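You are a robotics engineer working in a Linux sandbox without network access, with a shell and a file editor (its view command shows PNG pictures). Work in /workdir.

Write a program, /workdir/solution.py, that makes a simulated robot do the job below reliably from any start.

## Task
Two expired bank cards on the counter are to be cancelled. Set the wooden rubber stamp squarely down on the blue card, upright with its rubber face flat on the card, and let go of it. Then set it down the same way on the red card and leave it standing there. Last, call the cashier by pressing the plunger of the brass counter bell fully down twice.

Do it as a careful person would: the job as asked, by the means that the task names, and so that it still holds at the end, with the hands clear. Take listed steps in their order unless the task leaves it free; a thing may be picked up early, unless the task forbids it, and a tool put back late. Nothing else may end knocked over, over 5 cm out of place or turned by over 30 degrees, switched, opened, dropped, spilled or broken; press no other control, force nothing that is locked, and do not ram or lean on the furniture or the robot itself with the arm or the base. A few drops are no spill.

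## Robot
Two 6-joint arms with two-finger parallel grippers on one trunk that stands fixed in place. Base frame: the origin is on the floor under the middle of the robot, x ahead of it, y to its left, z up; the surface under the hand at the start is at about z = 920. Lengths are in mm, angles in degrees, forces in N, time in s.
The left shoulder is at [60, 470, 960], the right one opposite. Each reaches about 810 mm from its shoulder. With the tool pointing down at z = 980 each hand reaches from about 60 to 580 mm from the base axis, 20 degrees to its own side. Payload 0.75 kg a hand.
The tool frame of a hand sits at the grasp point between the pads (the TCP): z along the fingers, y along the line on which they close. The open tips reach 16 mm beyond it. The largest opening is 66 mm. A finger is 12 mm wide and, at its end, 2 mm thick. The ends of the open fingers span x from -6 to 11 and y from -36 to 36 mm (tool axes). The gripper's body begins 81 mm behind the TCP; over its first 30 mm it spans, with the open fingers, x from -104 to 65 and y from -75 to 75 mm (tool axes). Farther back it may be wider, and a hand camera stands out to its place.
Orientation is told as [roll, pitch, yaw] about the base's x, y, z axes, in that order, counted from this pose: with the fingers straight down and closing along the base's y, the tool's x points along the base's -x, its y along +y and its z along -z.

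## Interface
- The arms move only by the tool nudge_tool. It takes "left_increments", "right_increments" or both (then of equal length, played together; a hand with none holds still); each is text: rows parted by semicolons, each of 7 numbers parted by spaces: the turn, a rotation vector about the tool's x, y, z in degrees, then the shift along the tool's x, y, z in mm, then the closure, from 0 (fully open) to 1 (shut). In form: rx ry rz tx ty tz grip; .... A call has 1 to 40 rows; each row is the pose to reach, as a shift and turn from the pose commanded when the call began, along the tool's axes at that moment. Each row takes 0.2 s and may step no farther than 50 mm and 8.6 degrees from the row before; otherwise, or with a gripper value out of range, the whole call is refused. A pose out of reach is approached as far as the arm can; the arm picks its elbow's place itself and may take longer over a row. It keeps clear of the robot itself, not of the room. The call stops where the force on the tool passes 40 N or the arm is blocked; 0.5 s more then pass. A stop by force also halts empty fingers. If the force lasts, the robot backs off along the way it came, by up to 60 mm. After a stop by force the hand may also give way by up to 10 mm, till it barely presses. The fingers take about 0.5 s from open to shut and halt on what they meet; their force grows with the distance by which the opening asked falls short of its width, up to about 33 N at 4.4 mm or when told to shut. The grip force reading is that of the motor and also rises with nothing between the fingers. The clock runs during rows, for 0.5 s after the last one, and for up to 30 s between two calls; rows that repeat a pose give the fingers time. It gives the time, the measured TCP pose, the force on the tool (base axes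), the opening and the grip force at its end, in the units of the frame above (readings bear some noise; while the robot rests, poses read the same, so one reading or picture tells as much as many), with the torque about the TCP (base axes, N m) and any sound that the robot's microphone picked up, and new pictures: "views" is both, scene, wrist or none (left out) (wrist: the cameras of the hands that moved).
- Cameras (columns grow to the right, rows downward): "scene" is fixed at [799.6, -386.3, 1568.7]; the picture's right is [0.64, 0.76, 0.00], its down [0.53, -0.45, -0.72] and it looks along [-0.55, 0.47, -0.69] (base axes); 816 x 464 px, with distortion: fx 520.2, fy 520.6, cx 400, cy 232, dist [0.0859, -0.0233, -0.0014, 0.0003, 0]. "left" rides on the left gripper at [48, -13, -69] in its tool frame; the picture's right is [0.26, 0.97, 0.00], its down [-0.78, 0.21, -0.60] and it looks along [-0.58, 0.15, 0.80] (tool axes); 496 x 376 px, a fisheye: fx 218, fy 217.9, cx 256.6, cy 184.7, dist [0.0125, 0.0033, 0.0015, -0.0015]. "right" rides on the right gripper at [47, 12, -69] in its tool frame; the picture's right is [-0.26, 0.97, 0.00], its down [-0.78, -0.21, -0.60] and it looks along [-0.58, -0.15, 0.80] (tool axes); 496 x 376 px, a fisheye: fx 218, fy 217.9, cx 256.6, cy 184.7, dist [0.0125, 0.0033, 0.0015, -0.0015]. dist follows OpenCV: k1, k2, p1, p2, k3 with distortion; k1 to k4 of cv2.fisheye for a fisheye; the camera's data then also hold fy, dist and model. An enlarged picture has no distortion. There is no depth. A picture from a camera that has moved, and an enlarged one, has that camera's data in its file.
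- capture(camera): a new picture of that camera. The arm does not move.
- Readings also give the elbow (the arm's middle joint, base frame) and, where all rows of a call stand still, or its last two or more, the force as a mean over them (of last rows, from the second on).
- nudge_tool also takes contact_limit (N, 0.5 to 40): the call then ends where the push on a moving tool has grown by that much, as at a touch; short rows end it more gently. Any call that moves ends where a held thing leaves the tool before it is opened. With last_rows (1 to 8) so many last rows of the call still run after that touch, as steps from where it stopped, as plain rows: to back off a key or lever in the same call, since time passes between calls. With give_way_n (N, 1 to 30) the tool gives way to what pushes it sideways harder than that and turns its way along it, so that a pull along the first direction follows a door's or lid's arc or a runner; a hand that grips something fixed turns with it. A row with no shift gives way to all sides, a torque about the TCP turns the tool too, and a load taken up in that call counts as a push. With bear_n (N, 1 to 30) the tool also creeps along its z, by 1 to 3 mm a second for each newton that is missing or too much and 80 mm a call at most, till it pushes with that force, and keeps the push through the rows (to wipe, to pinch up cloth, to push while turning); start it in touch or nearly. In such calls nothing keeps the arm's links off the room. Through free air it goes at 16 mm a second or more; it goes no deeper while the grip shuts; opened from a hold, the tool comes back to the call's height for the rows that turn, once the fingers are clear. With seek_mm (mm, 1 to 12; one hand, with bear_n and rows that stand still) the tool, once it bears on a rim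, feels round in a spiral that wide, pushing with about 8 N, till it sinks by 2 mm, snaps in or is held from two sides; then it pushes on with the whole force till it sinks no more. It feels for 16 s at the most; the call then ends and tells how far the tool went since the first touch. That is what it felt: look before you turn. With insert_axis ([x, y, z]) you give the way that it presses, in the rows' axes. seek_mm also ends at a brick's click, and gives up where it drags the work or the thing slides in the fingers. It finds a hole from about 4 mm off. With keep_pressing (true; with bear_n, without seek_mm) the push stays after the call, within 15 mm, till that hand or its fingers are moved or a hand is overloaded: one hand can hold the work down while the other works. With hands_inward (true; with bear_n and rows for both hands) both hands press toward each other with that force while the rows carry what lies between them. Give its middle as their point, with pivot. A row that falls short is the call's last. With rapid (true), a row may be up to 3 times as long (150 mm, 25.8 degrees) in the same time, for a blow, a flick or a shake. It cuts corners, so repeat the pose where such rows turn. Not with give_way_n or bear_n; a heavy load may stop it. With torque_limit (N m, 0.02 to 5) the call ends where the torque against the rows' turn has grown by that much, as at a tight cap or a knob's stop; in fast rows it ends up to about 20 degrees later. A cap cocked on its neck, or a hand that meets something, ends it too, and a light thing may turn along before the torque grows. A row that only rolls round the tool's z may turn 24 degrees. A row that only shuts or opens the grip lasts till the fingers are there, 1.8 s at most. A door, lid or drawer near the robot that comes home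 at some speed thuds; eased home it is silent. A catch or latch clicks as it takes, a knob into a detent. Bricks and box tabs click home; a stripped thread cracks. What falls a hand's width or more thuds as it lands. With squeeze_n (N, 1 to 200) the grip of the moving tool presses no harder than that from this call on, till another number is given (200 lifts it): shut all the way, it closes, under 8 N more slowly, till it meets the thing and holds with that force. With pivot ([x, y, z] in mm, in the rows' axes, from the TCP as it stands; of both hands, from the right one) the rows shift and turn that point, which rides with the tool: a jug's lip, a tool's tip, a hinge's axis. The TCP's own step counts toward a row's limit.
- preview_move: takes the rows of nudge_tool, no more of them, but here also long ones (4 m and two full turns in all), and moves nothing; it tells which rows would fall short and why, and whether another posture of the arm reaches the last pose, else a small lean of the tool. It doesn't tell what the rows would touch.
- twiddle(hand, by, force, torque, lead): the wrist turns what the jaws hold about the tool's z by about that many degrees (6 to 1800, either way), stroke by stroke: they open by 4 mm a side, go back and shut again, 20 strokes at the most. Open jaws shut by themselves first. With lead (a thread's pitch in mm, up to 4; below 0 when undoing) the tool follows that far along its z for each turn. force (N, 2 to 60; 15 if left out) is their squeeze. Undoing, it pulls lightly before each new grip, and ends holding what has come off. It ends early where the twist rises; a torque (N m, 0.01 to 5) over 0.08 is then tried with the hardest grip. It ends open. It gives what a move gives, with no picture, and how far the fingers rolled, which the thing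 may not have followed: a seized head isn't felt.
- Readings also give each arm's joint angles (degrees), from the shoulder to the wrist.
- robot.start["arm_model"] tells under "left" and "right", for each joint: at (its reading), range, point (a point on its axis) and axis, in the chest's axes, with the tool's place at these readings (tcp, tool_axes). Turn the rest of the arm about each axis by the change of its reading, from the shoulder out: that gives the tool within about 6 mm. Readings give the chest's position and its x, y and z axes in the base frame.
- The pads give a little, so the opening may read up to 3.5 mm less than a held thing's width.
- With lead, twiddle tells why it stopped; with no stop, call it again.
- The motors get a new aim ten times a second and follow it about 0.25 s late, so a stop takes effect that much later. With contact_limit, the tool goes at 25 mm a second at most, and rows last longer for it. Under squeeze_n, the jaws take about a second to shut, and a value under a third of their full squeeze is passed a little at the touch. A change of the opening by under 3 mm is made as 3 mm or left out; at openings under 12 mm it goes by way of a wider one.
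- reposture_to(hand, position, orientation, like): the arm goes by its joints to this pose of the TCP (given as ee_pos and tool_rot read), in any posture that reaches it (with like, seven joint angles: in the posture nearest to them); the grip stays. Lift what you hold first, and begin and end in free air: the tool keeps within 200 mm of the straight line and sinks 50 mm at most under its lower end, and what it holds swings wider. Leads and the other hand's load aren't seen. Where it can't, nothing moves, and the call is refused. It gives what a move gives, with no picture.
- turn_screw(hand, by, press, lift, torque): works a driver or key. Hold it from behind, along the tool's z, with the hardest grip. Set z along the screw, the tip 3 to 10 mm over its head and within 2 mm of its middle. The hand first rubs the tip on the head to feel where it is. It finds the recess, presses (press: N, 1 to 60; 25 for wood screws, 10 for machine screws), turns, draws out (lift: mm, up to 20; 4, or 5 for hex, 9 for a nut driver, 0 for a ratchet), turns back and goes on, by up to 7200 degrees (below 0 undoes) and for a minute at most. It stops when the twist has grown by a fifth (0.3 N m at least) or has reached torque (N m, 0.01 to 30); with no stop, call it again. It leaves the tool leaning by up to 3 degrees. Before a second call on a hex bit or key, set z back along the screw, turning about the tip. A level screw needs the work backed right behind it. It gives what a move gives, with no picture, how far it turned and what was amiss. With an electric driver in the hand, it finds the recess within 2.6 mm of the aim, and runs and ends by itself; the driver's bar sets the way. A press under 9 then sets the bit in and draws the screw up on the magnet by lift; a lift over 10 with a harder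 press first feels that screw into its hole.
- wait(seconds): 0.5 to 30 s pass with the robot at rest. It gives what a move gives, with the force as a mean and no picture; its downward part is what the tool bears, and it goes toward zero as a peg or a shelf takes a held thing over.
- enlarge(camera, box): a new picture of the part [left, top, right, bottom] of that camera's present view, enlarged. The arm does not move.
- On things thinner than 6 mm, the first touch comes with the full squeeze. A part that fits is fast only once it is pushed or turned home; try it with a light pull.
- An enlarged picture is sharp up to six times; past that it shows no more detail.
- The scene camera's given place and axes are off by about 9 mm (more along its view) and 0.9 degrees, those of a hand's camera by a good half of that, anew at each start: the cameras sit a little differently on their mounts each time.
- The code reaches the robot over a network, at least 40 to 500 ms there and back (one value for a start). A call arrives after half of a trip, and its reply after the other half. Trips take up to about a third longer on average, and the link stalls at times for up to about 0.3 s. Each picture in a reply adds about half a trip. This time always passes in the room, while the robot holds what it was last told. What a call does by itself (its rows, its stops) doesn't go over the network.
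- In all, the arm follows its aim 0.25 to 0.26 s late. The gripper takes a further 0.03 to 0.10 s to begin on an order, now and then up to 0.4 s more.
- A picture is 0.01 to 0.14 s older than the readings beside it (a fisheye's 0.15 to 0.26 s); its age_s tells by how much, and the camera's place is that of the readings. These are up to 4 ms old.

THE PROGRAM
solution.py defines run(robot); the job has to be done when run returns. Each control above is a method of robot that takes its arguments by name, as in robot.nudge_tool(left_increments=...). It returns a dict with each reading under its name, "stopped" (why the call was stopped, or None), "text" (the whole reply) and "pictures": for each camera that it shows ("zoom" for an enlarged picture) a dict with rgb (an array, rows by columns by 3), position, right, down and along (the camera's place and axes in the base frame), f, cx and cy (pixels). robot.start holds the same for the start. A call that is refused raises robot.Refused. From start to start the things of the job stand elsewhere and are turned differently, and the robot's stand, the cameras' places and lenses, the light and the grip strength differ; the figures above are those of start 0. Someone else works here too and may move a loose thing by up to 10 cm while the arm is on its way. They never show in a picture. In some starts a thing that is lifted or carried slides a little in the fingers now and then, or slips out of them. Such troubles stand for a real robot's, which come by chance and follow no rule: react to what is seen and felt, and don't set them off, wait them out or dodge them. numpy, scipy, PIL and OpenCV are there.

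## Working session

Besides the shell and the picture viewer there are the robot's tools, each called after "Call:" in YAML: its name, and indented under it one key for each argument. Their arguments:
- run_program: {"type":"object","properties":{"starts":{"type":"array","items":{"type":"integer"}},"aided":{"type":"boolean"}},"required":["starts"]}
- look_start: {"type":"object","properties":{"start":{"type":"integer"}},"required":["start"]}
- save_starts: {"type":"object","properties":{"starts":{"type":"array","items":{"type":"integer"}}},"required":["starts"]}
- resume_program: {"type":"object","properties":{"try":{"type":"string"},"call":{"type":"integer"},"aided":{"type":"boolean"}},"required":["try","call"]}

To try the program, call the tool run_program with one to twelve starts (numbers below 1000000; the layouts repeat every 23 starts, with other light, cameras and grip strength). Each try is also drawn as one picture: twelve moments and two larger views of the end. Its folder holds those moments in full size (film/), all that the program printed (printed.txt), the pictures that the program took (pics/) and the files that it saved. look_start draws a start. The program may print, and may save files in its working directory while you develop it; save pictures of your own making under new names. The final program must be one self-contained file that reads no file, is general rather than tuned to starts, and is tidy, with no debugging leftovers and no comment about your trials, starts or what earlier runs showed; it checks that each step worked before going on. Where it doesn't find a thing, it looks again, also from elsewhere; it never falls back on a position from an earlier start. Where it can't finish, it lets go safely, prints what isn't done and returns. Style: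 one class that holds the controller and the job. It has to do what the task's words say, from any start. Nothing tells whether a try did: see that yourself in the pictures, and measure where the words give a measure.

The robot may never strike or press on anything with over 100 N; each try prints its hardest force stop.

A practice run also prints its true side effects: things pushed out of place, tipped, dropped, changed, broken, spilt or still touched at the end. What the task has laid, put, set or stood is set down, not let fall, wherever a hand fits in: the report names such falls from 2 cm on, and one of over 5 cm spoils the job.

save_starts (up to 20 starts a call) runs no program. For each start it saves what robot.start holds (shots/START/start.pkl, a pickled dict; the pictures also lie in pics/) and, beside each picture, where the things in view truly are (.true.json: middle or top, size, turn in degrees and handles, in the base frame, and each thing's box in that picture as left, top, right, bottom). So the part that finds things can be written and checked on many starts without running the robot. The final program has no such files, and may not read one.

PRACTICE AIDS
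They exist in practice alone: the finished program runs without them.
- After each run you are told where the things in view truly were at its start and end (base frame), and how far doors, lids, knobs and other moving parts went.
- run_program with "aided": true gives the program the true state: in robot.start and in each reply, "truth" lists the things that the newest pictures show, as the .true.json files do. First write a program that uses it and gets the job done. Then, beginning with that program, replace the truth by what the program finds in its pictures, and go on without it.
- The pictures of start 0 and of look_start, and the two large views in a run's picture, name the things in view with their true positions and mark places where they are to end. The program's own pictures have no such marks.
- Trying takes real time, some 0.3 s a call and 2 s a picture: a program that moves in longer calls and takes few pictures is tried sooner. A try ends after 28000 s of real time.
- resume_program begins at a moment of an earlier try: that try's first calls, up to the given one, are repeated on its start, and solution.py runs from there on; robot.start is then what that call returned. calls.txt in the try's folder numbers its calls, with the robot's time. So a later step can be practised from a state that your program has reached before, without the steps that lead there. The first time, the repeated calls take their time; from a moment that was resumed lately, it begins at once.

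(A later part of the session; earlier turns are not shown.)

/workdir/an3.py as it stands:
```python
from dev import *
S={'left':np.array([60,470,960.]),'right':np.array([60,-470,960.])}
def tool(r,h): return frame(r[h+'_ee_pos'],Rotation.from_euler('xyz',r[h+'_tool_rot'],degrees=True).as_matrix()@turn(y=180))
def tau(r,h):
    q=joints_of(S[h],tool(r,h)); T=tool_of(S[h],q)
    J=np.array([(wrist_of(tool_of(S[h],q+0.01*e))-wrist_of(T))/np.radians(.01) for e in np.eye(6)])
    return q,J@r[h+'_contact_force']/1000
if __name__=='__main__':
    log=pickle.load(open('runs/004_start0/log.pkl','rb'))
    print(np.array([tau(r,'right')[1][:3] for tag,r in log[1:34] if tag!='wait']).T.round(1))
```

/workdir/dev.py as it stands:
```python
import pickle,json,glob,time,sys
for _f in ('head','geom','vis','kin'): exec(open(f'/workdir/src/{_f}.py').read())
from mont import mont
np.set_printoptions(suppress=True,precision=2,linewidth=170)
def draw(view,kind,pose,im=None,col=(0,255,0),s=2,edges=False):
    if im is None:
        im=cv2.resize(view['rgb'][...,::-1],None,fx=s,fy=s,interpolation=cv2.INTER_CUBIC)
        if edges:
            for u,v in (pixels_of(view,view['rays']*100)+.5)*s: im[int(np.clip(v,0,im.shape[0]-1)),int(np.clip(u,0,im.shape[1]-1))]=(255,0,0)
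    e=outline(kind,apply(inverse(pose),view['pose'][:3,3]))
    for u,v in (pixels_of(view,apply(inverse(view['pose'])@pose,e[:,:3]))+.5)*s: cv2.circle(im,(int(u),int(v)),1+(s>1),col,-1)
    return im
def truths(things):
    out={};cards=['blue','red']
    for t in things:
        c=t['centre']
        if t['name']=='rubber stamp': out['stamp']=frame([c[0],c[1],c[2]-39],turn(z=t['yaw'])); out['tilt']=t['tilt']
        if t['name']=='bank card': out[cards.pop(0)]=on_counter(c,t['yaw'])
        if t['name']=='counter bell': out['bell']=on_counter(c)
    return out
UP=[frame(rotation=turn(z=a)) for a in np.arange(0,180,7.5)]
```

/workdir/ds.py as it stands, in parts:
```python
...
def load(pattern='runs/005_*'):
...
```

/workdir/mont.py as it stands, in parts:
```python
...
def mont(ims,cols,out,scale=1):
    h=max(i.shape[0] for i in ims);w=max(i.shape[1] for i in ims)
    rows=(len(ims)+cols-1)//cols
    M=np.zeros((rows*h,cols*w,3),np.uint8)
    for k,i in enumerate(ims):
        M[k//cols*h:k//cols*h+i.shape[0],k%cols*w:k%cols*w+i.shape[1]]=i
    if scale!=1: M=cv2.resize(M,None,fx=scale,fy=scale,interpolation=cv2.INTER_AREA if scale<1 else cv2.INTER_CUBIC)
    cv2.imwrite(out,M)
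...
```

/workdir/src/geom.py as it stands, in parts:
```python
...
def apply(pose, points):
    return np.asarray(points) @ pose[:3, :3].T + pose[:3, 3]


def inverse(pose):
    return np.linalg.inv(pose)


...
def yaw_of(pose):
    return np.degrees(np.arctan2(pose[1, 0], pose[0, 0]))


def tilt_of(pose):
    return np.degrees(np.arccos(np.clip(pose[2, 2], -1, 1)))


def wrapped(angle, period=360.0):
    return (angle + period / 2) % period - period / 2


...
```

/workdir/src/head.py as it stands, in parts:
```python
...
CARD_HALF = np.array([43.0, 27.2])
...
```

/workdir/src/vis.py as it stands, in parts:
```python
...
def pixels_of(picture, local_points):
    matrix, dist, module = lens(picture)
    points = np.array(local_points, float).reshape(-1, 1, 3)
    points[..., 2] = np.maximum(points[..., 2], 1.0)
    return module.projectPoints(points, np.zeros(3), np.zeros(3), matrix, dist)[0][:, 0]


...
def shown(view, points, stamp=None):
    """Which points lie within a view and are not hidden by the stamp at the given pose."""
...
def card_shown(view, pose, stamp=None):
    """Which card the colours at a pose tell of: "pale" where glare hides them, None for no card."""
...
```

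```bash
cd /workdir && cat mont.py; cat > x1.py <<'E'
from dev import *
log=pickle.load(open('runs/007_start52/log.pkl','rb'))
C=[e for e in log if e[0]=='call']
for t in log[0][1]['truth']: print(t['name'],t['centre'],t.get('size'),t['yaw'])
a=C[4][3]['pictures']['scene']['rgb'][...,::-1]; b=C[8][3]['pictures']['zoom']['rgb'][...,::-1]
b=cv2.resize(b,(int(b.shape[1]*464/b.shape[0]),464))
cv2.imwrite('v/a.png',np.hstack([a,b]))
E
python3 x1.py
```

```text
import sys,cv2,numpy as np
def mont(ims,cols,out,scale=1):
    h=max(i.shape[0] for i in ims);w=max(i.shape[1] for i in ims)
    rows=(len(ims)+cols-1)//cols
    M=np.zeros((rows*h,cols*w,3),np.uint8)
    for k,i in enumerate(ims):
        M[k//cols*h:k//cols*h+i.shape[0],k%cols*w:k%cols*w+i.shape[1]]=i
    if scale!=1: M=cv2.resize(M,None,fx=scale,fy=scale,interpolation=cv2.INTER_AREA if scale<1 else cv2.INTER_CUBIC)
    cv2.imwrite(out,M)
if __name__=='__main__':
    out,cols,scale=sys.argv[1],int(sys.argv[2]),float(sys.argv[3])
    ims=[]
    for f in sys.argv[4:]:
        i=cv2.imread(f); cv2.putText(i,f[-34:],(3,14),0,0.5,(0,255,255),1); ims.append(i)
    mont(ims,cols,out,scale)
rubber stamp [369.0, -23.0, 959.0] [62.0, 32.0, 78.0] -126.0
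bank card [477.0, -47.0, 920.0] [86.0, 54.0, 1.0] 21.0
bank card [410.0, -118.0, 920.0] [86.0, 54.0, 1.0] 177.0Traceback (most recent call last):
  File "/workdir/x1.py", line 4, in <module>
    for t in log[0][1]['truth']: print(t['name'],t['centre'],t.get('size'),t['yaw'])
                                                                           ~^^^^^^^
KeyError: 'yaw'
```

View /workdir/v/a.png

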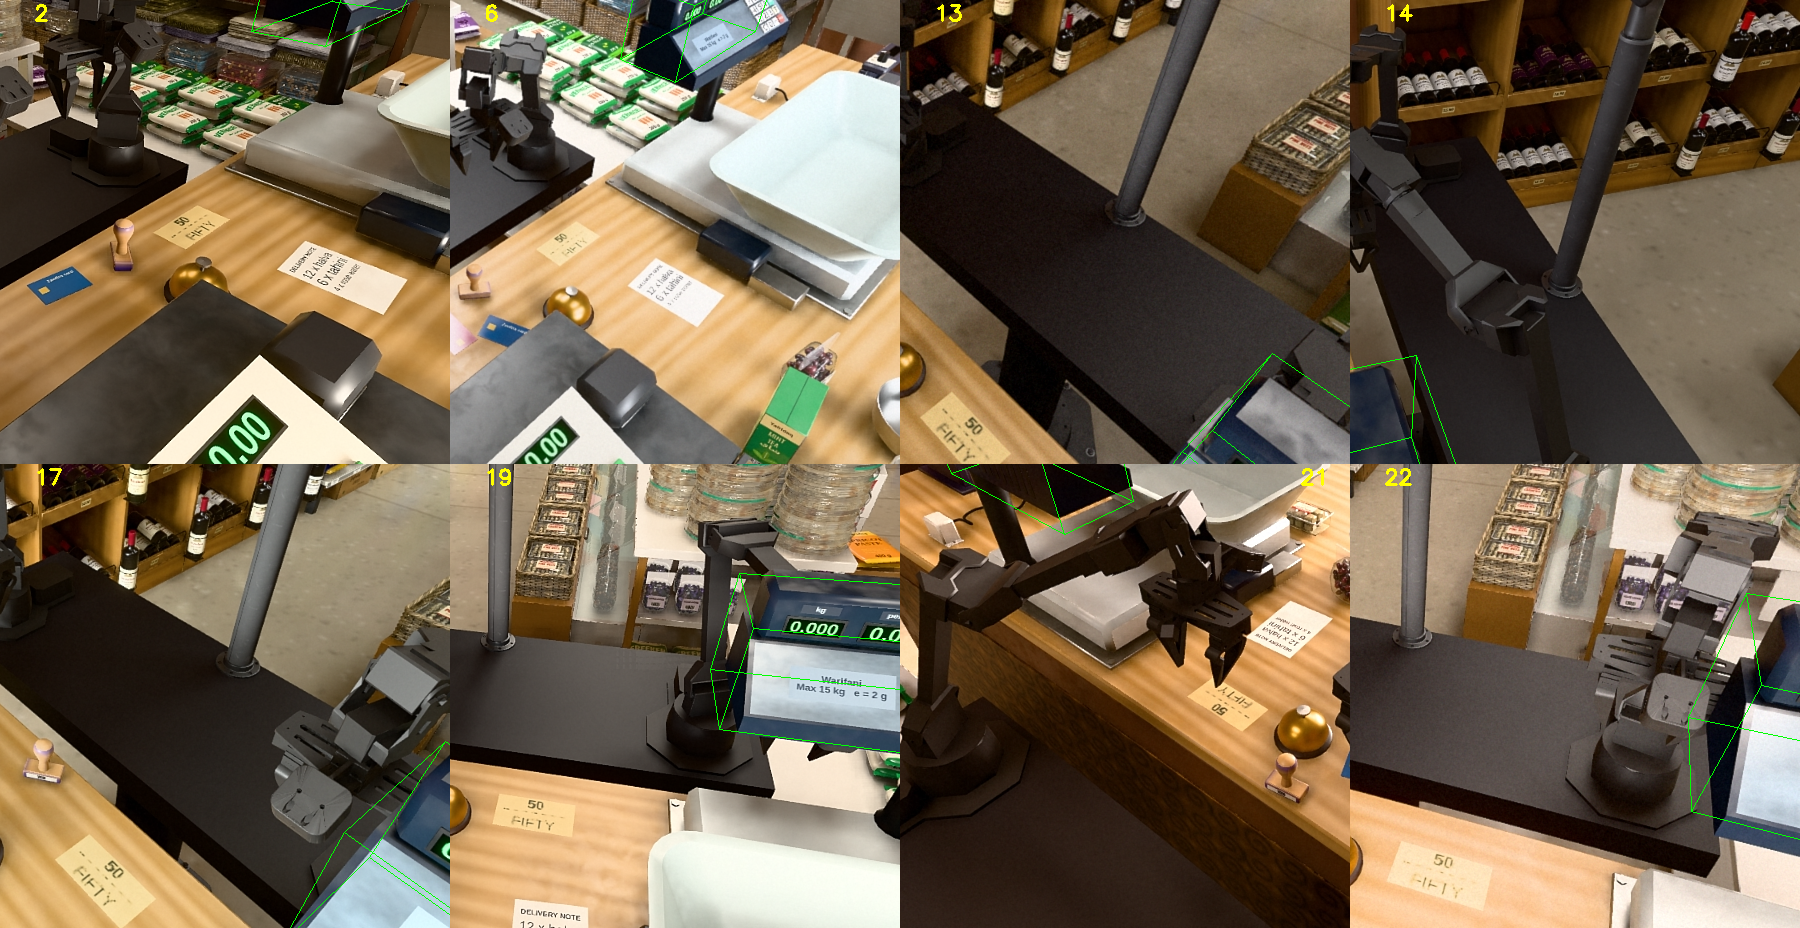

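```bash
cd /workdir && sed -i "s/t\['yaw'\]/t.get('yaw')/" x1.py && sed -i "s#v/a.png#v/b52.png#" x1.py && python3 x1.py
```

```text
rubber stamp [369.0, -23.0, 959.0] [62.0, 32.0, 78.0] -126.0
bank card [477.0, -47.0, 920.0] [86.0, 54.0, 1.0] 21.0
bank card [410.0, -118.0, 920.0] [86.0, 54.0, 1.0] 177.0
bell plunger [525.0, 74.0, 978.0] None None
fifty banknote [400.0, 220.0, 921.0] None None
counter bell [525.0, 74.0, 944.0] [96.0, 96.0, 48.0] 90.0
```

View /workdir/v/b52.png

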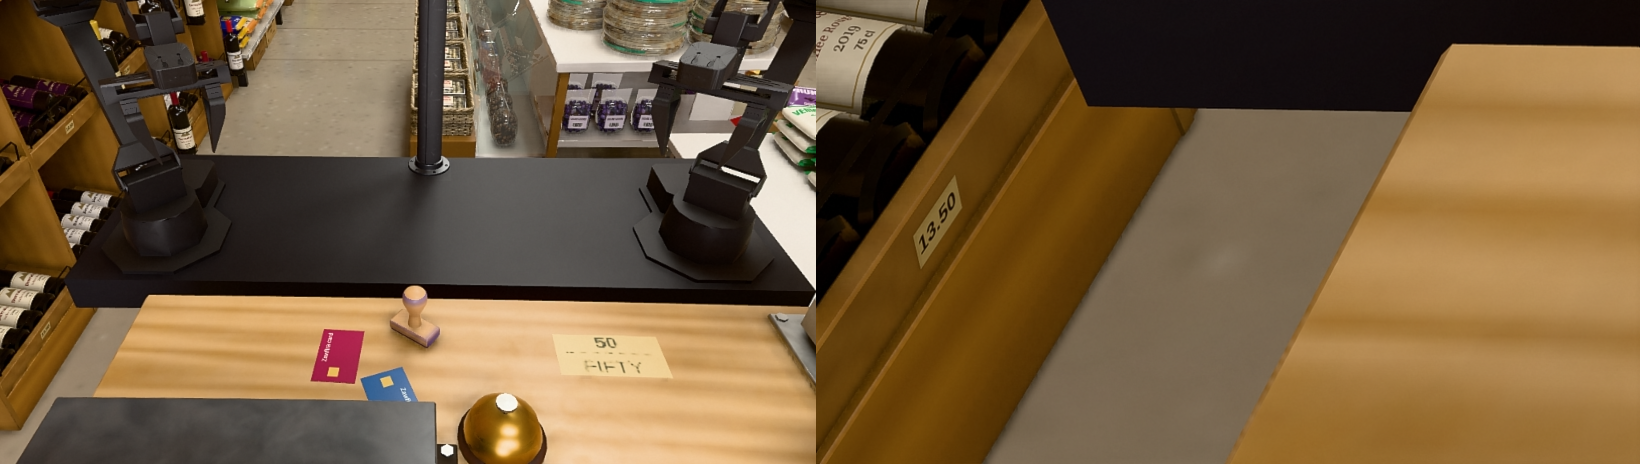

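```bash
cd /workdir && cat > x2.py <<'E'
from dev import *
def stats(view,pose,stamp=None):
    spots = itertools.product(np.linspace(-0.9, 0.9, 16), np.linspace(-0.85, 0.85, 10), [0])
    points = apply(pose, np.array(list(spots)) * np.r_[CARD_HALF, 0]); points = points[shown(view, points, stamp)]
    if len(points)<10: return None
    c,r=np.rint(pixels_of(view, apply(inverse(view["pose"]), points))).astype(int).T
    L=view['lab'][r,c]; return np.median(L[:,0]),np.percentile(L[:,1],85),np.percentile(L[:,2],15)
rows=[]
for d in sorted(glob.glob('runs/00[67]_*')):
    log=pickle.load(open(d+'/log.pkl','rb')); n=0
    for e in log:
        if e[0]=='call': last=e; n+=1
        if e[0]=='locate' and e[1]=='card' and e[5][1].sum()>1.0:
            pic=last[3]['pictures']['zoom']; lab=cv2.GaussianBlur(cv2.cvtColor(pic['rgb'].astype(np.float32)/255,cv2.COLOR_RGB2Lab),(0,0),1)
            v=dict(pic,pose=e[6],lab=lab)
            rows.append((d[-2:],n,last[2]['camera'][0],[s for s in last[4] if s in('scan','stamp_over_card','check_on_card','look_again')][0],card_shown(v,e[5][0],e[4]),e[5][1],stats(v,e[5][0],e[4])))
import collections
print(collections.Counter((r[2]=='s',r[3],r[4]) for r in rows))
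for r in rows:
    if r[4] not in('red card','blue card') and not (r[0]=='52' and r[1]>30): print(r[:5],r[5],np.round(r[6]))
for k in ('stamp_over_card','check_on_card'):
    a=np.array([r[5].min() for r in rows if r[3]==k]); print(k,np.percentile(a,[0,5,25,50]))
E
python3 x2.py; python3 tr.py runs/007_start58 0 30
```

```text
Counter({(False, 'stamp_over_card', 'blue card'): 46, (False, 'stamp_over_card', 'red card'): 44, (True, 'look_again', 'pale'): 16, (True, 'scan', 'red card'): 15, (True, 'scan', 'pale'): 15, (True, 'look_again', 'blue card'): 14, (False, 'check_on_card', 'blue card'): 14, (False, 'check_on_card', 'red card'): 14, (True, 'look_again', 'red card'): 13, (True, 'scan', 'blue card'): 12, (False, 'scan', 'red card'): 3, (False, 'scan', 'blue card'): 2, (False, 'look_again', 'red card'): 2, (False, 'scan', 'pale'): 1, (False, 'look_again', 'blue card'): 1})
('48', 9, 's', 'scan', 'pale') [1. 1.] [82. 25. -1.]
('52', 9, 's', 'scan', 'pale') [0.5 1. ] [45.  9. 15.]
('52', 13, 's', 'look_again', 'pale') [0.5  0.96] [45.  4. 15.]
('52', 24, 's', 'look_again', 'pale') [0.25 0.97] [44.  5. 13.]
('52', 27, 's', 'scan', 'pale') [0.5  0.98] [44.  4. 15.]
('52', 30, 's', 'look_again', 'pale') [0.46 0.97] [44.  4. 14.]
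('56', 9, 's', 'scan', 'pale') [1. 1.] [ 66.  12. -10.]
stamp_over_card [0.65 0.83 0.97 1.  ]
check_on_card [0.9  0.95 1.   1.  ]
 |1lW fi(0.93 0.87; 2 -5 -8) fi(0.93 0.88; 0 -0 -0) fi(0.93 0.88; 0 -0 -0) |2rW fi(0.65 0.51; -8 -9 4) fi(0.88 0.92; -1 0 3) fi(0.87 0.92; -0 -0 0)
3 5s r travel<park [221 -330 1110] g66 Fz10 S 352 59 959 t0   e(1 -0 -0)
4 7s l move<park [221 411 1155] g66 Fz8 S 352 59 959 t0   e(1 0 -3)
5 9s l move<park [222 326 1155] g66 Fz-8 S 352 59 959 t0   e(2 -4 -3)
6 11s l travel<park [221 330 1109] g66 Fz9 S 352 59 959 t0   e(1 -0 -1) |7sW |8sz st(0.72 0.10; -3 5 8) |9sz st(0.29 0.07; -0 2 -1) |10sz st(0.39 0.12; -2 -4 1) |11sz st(0.70 0.19; 0 -6 12) |12sz st(0.00 0.14; 22 3 4) |13sz be(0.65 0.88; -1 3 2) |14sz ca(1.00 1.00; 1 -5 -6) |15sz ca(1.00 1.00; -0 -1 -3)
16 21s r travel<survey [400 -198 1098] g66 Fz-7 S 352 59 959 t0   e(0 2 -2) |17sW |18sz st(0.72 0.07; -2 4 6) |19sz st(0.28 0.15; -2 -1 -0) |20sz st(0.15 0.47; 0 -3 4) |21sz st(0.36 0.12; -3 -3 1) |22sz st(0.38 0.21; -5 7 1) |23rW |24rz st(0.36 0.13; 0 2 2) |25rz st(0.58 0.19; -2 2 0) |26rz st(0.72 0.35; -0 7 -4)
27 35s r travel<park [220 -330 1110] g66 Fz7 S 352 59 959 t0   e(0 0 -0)
28 39s l travel<hover [351 72 1053] g66 Fz-12 S 352 59 959 t0   e(-1 1 -2) |29lz st(0.57 0.40; 1 1 11)
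!! the stamp is not where it was seen
30 40s l move<back_off [351 71 1058] g66 Fz-13 S 352 59 959 t0   e(0 -0 -2)
```

```bash
cd /workdir && cat > sh.py <<'E'
from dev import *
def show(d,ns,out='v/s.png',h=330,cols=4):
    log=pickle.load(open(d+'/log.pkl','rb')); n=0; ims={}
    for e in log:
        if e[0]=='call':
            n+=1
            if n in ns:
                pic=list(e[3]['pictures'].values())[0]; ims[n]=pic['rgb'][...,::-1].copy(); cv2.putText(ims[n],str(n),(3,22),0,0.8,(0,255,255),2)
        if e[0]=='locate' and n in ns: draw(dict(pic,pose=e[6]),e[1],e[5][0],ims[n],s=1)
    mont([cv2.resize(i,None,fx=h/max(i.shape[0],i.shape[1]*.8),fy=h/max(i.shape[0],i.shape[1]*.8),interpolation=cv2.INTER_AREA) for i in ims.values()],cols,out)
if __name__=='__main__': show(sys.argv[1],list(map(int,sys.argv[2].split(','))),h=int(sys.argv[3]) if len(sys.argv)>3 else 330,cols=min(4,len(sys.argv[2].split(','))))
E
python3 sh.py runs/007_start58 7,8,26,29 400;  python3 tr.py runs/007_start58 30 70
```

```text
30 40s l move<back_off [351 71 1058] g66 Fz-13 S 352 59 959 t0   e(0 -0 -2)
31 42s l move<back_off [351 70 1059] g66 Fz-13 S 352 59 959 t0   e(-0 -2 -1)
32 46s l travel<park [221 330 1109] g66 Fz10 S 352 59 959 t0   e(1 0 -1) |33sW |34sz st(0.72 0.10; -2 4 6) |35sz st(0.27 0.04; -1 -1 1) |36sz st(0.70 0.17; 0 -6 12) |37sz st(0.48 0.05; 18 -10 12) |38sz st(0.38 0.15; -3 -3 0) |39sz be(0.64 0.81; -1 4 3) |40sz ca(1.00 1.00; 1 -5 -6) |41sz ca(1.00 1.00; -0 -1 -3)
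42 55s r travel<survey [400 -200 1098] g66 Fz-8 S 352 59 959 t0   e(-0 0 -2) |43sW |44sz st(0.72 0.07; -2 4 5) |45sz st(0.30 0.14; -1 -3 2) |46sz st(0.34 0.14; -3 -4 3) |47sz st(0.02 0.07; -1 1 -1) |48sz st(0.39 0.00; 1 -0 1) |49rW |50rz st(0.53 0.07; 1 0 -2) |51rz st(0.80 0.75; 2 17 -16)
52 68s r travel<hover [372 -7 1059] g66 Fz-7 S 352 59 959 t0   e(2 -0 -2) |53rz st(0.88 0.85; 5 9 -15) |54sz st(0.12 0.35; 6 22 -11) |55sz ca(1.00 1.00; -0 -0 -3) |56sz be(0.61 0.84; 0 -0 3)
57 72s r move<line_up [364 30 1009] g66 Fz-6 S 352 59 959 t0   e(1 -0 -0) |58rz st(0.90 0.77; -1 3 3)
59 75s r move<line_up [354 59 972] g66 Fz-2 S 352 59 959 t0   e(2 -0 2) |60rz st(0.90 0.67; -1 2 2)
61 76s r move<line_up [352 61 971] g66 Fz-5 S 352 59 959 t0   e(1 0 -2) |62rz st(0.90 0.59; 0 0 0)
63 80s r set_fingers<pick_up [352 62 970] g27 Fz-1 S 352 59 959 t0  
64 81s r move<pick_up [352 61 989] g27 Fz-8 S 353 58 977 t1   e(1 -1 -4) |65rz st(0.94 0.63; 1 -2 1)
66 89s r carry<bring_over_card [487 -50 991] g27 Fz-6 S 480 -51 969 t4   e(-1 1 -2) |67rz st(0.90 0.56; 0 -0 -0) ca(0.71 1.00; -3 -25 -1)
68 92s r move<lower_on_card [484 -76 987] g27 Fz3 S 477 -76 967 t6   e(-1 -0 -1) |69rz st(0.94 0.54; -0 -0 0) ca(1.00 0.97; -2 -0 2)
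70 94s r move<lower_on_card [482 -71 989] g27 Fz-5 S 474 -74 967 t3   e(-0 0 -1)
```

View /workdir/v/s.png

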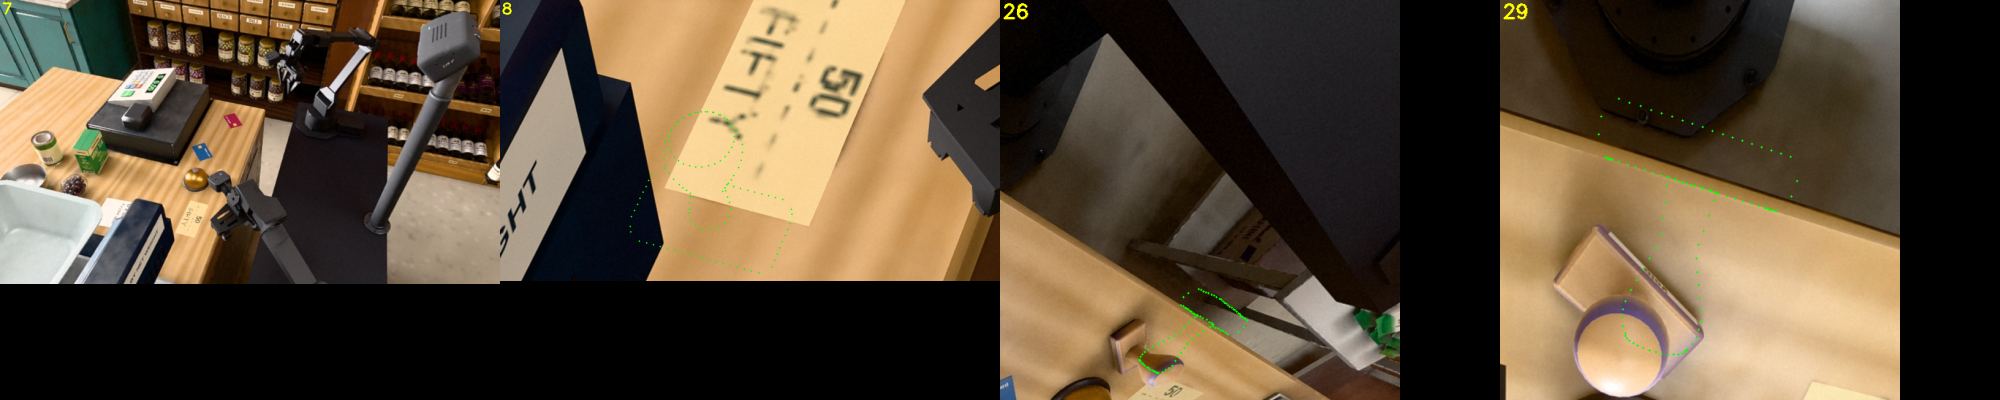

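```bash
cd /workdir && cat > x3.py <<'E'
from dev import *
import collections
R=collections.defaultdict(list)
for d in sorted(sum((glob.glob(f'runs/{a}_*') for a in sys.argv[1:]),[])):
    log=pickle.load(open(d+'/log.pkl','rb')); n=0; T={}
    for e in [('call','',{},log[0][1],[])]+log[1:]:
        if e[0]=='call':
            last=e; n+=1
            for t in e[3].get('truth',[]): T[t['name']]=t
        if e[0]=='locate' and e[1] in('stamp','bell'):
            t=T.get({'stamp':'rubber stamp','bell':'counter bell'}[e[1]])
            if not t: continue
            p=e[5][0]; c=apply(p,[0,0,39 if e[1]=='stamp' else 24])
            true=np.linalg.norm((c-t['centre'])[:2])<32 and (e[1]=='bell' or abs(tilt_of(p)-t['tilt'])<15 and (t['tilt']>45 or abs(wrapped(yaw_of(p)-t['yaw'],180))<12))
            R[e[1],last[2]['camera']=='scene',true].append((e[5][1].sum(),e[5][1].min(),d.split('start')[1],n-1))
for k,v in sorted(R.items()):
    v.sort(reverse=not k[2]); print(k,len(v),' '.join(f'{a:.2f}/{b:.2f}@{s}:{n}' for a,b,s,n in v[:7]),'| min',np.sort([x[1] for x in v])[::1 if k[2] else -1][:4])
E
python3 x3.py 006 007
cat > x4.py <<'E'
from dev import *
for s in range(23):
    T=[]
    for k in (s,s+23):
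      for f in glob.glob(f'shots/{k}/pics/*.true.json'):
        j=json.load(open(f)); T+=j if isinstance(j,list) else j.get('things',[])
    n=[t for t in T if 'banknote' in t['name']]
    if not n: continue
    e=n[0]['centre'][0]-105
    print(s,sorted({(t['name'][-4:],int(t['centre'][0]-e),int(t['centre'][1]-n[0]['centre'][1])) for t in T if t['name'] in('rubber stamp','bank card','counter bell')})[::1][:5])
E
python3 x4.py | cut -c1-130 | tr -d "'"
```

```text
('bell', False, True) 53 1.49/0.59@51:74 1.50/0.62@51:69 1.56/0.66@51:67 1.58/0.69@53:63 1.59/0.71@56:64 1.59/0.69@49:78 1.60/0.69@0:66 | min [0.59 0.62 0.66 0.69]
('bell', True, True) 65 1.25/0.38@48:8 1.25/0.38@48:39 1.27/0.36@48:63 1.27/0.33@48:15 1.37/0.40@53:37 1.45/0.64@58:39 1.45/0.61@58:56 | min [0.33 0.36 0.38 0.38]
('stamp', False, np.False_) 5 1.07/0.35@58:26 0.97/0.40@58:29 0.77/0.19@58:25 0.61/0.07@58:50 0.49/0.13@58:24 | min [0.4  0.35 0.19 0.13]
('stamp', False, np.True_) 275 1.17/0.57@49:30 1.34/0.55@56:56 1.34/0.56@55:25 1.35/0.60@19:60 1.37/0.61@57:52 1.37/0.61@55:29 1.38/0.67@19:58 | min [0.49 0.51 0.54 0.55]
('stamp', True, np.False_) 21 0.89/0.19@58:11 0.87/0.17@58:36 0.82/0.10@58:34 0.82/0.10@58:8 0.80/0.07@58:44 0.80/0.07@58:18 0.67/0.13@48:6 | min [0.21 0.19 0.17 0.15]
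('stamp', True, np.True_) 63 0.48/0.12@58:54 1.28/0.42@19:70 1.30/0.40@49:68 1.37/0.46@52:219 1.56/0.77@55:40 1.58/0.73@47:65 1.58/0.79@49:40 | min [0.12 0.4  0.42 0.46]
0 [(bell, 153, -150), (card, 121, -364), (card, 134, -493), (tamp, 43, -205)]
1 [(bell, 131, -150), (card, 75, -424), (card, 180, -281), (tamp, 39, -289)]
2 [(bell, 217, -150), (card, 62, -281), (card, 71, -498), (tamp, 84, -165)]
3 [(bell, 158, -150), (card, 134, -283), (card, 205, -400), (tamp, 37, -230)]
4 [(bell, 159, -150), (card, 53, -516), (card, 140, -348), (tamp, 43, -269)]
5 [(bell, 124, -150), (card, 108, -451), (card, 141, -354), (tamp, 34, -249)]
6 [(bell, 230, -146), (card, 115, -338), (card, 182, -267), (tamp, 74, -243)]
7 [(bell, 120, -150), (card, 132, -507), (card, 179, -400), (tamp, 20, -220)]
8 [(bell, 125, -150), (card, 40, -533), (card, 125, -354), (tamp, 25, -220)]
9 [(bell, 212, -150), (card, 31, -461), (card, 158, -383), (tamp, 93, -174)]
10 [(bell, 213, -150), (card, 49, -261), (card, 80, -376), (tamp, 53, -175)]
11 [(bell, 134, -150), (card, 67, -336), (card, 104, -534), (tamp, 45, -161)]
12 [(bell, 148, -150), (card, 120, -503), (card, 180, -294), (tamp, 57, -161)]
13 [(bell, 116, -150), (card, 59, -433), (card, 161, -290), (tamp, 71, -314)]
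14 [(bell, 120, -150), (card, 47, -310), (card, 77, -425), (tamp, 35, -92)]
15 [(bell, 125, -150), (card, 54, -350), (card, 135, -486), (tamp, 23, -215)]
16 [(bell, 143, -150), (card, 88, -421), (card, 193, -435), (tamp, 68, -283)]
17 [(bell, 226, -149), (card, 97, -455), (card, 173, -344), (tamp, 51, -195)]
18 [(bell, 134, -150), (card, 166, -499), (card, 207, -288), (tamp, 31, -268)]
19 [(bell, 133, -150), (card, 97, -379), (card, 195, -472), (tamp, 161, -248)]
20 [(bell, 126, -150), (card, 99, -382), (card, 188, -408), (tamp, 31, -245)]
21 [(bell, 127, -150), (card, 103, -415), (card, 141, -276), (tamp, 28, -198)]
22 [(bell, 136, -150), (card, 42, -316), (card, 66, -416), (tamp, 118, -303)]
```

```bash
cd /workdir && python3 tr.py runs/007_start49 69 85; python3 tr.py runs/007_start50 66 80; cat runs/007_start58/*.txt | grep -i bell | head -3 | cut -c1-400; ls runs/007_start58
```

```text
69 111s l set_fingers [443 137 1092] g0 Fz-12 S 502 -129 960 t0  
70 114s l move<line_up [455 122 1014] g0 Fz8 S 502 -129 960 t0   e(1 -0 -1) |71lz be(0.89 0.75; 2 0 0)
72 117s l move<press [455 121 995] g0 Fz15 P 453 120 971 click  e(-0 -1 2)
73 119s l push_down<press [455 121 995] g0 Fz16 P 453 120 971  
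74 120s l move<press [456 123 1019] g0 Fz-9 P 453 120 978   e(1 2 2)
75 122s l move<line_up [456 124 1018] g0 Fz-1 S 502 -129 960 t0   e(0 2 3) |76lz be(0.91 0.75; 0 -0 -0)
77 124s l move<line_up [455 121 1013] g0 Fz-5 S 502 -129 960 t0   e(-1 -1 -3) |78lz be(0.91 0.69; 0 -0 -0)
79 127s l move<press [455 121 998] g0 Fz7 P 453 120 974 click  e(-1 -1 5)
80 128s l push_down<press [455 121 997] g0 Fz8 P 453 120 973  
81 130s l move<press [454 122 1018] g0 Fz-9 P 453 120 978   e(-0 1 -0)
82 132s l move<back_off [446 130 1061] g0 Fz-10 S 502 -129 960 t0   e(-0 0 1)
83 134s l move<back_off [445 130 1063] g0 Fz-10 S 502 -129 960 t0   e(-1 0 3)
84 138s l travel<park [219 330 1110] g0 Fz7 S 502 -129 960 t0   e(-1 -0 -0)
85 141s l set_fingers<withdraw [219 330 1110] g66 Fz-2 S 502 -129 960 t0  

66 105s l move<line_up [459 29 1009] g0 Fz-2 S 352 -346 960 t0   e(1 -0 -1) |67lz be(0.83 0.91; -2 -5 2)
68 106s l move<line_up [456 25 1010] g0 Fz-6 S 352 -346 960 t0   e(0 0 -2) |69lz be(0.89 0.91; 0 0 0)
70 109s l move<press [456 24 992] g0 Fz16 P 455 19 971 click  e(-1 -2 2)
71 110s l push_down<press [456 24 992] g0 Fz17 P 455 19 971  
72 112s l move<press [457 25 1011] g0 Fz-8 P 456 19 978   e(1 1 -3)
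73 113s l move<line_up [457 25 1012] g0 Fz-2 S 352 -346 960 t0   e(0 0 -0) |74lz be(0.86 0.91; 1 -1 0)
75 116s l move<press [459 23 992] g0 Fz15 P 457 18 971 click  e(1 -1 2)
76 118s l push_down<press [459 23 992] g0 Fz15 P 457 18 971  
77 119s l move<press [460 23 1012] g0 Fz-8 P 458 18 978   e(1 0 -2)
78 122s l move<back_off [438 33 1045] g0 Fz-3 S 352 -346 960 t0   e(-2 -1 -7)
79 123s l move<back_off [436 38 1057] g0 Fz-8 S 352 -346 960 t0   e(0 1 -3)
80 127s l travel<park [218 328 1110] g0 Fz6 S 352 -346 960 t0   e(-2 -2 -0)
calls.txt
film
film.png
log.pkl
pics
printed.txt
solution.py
```

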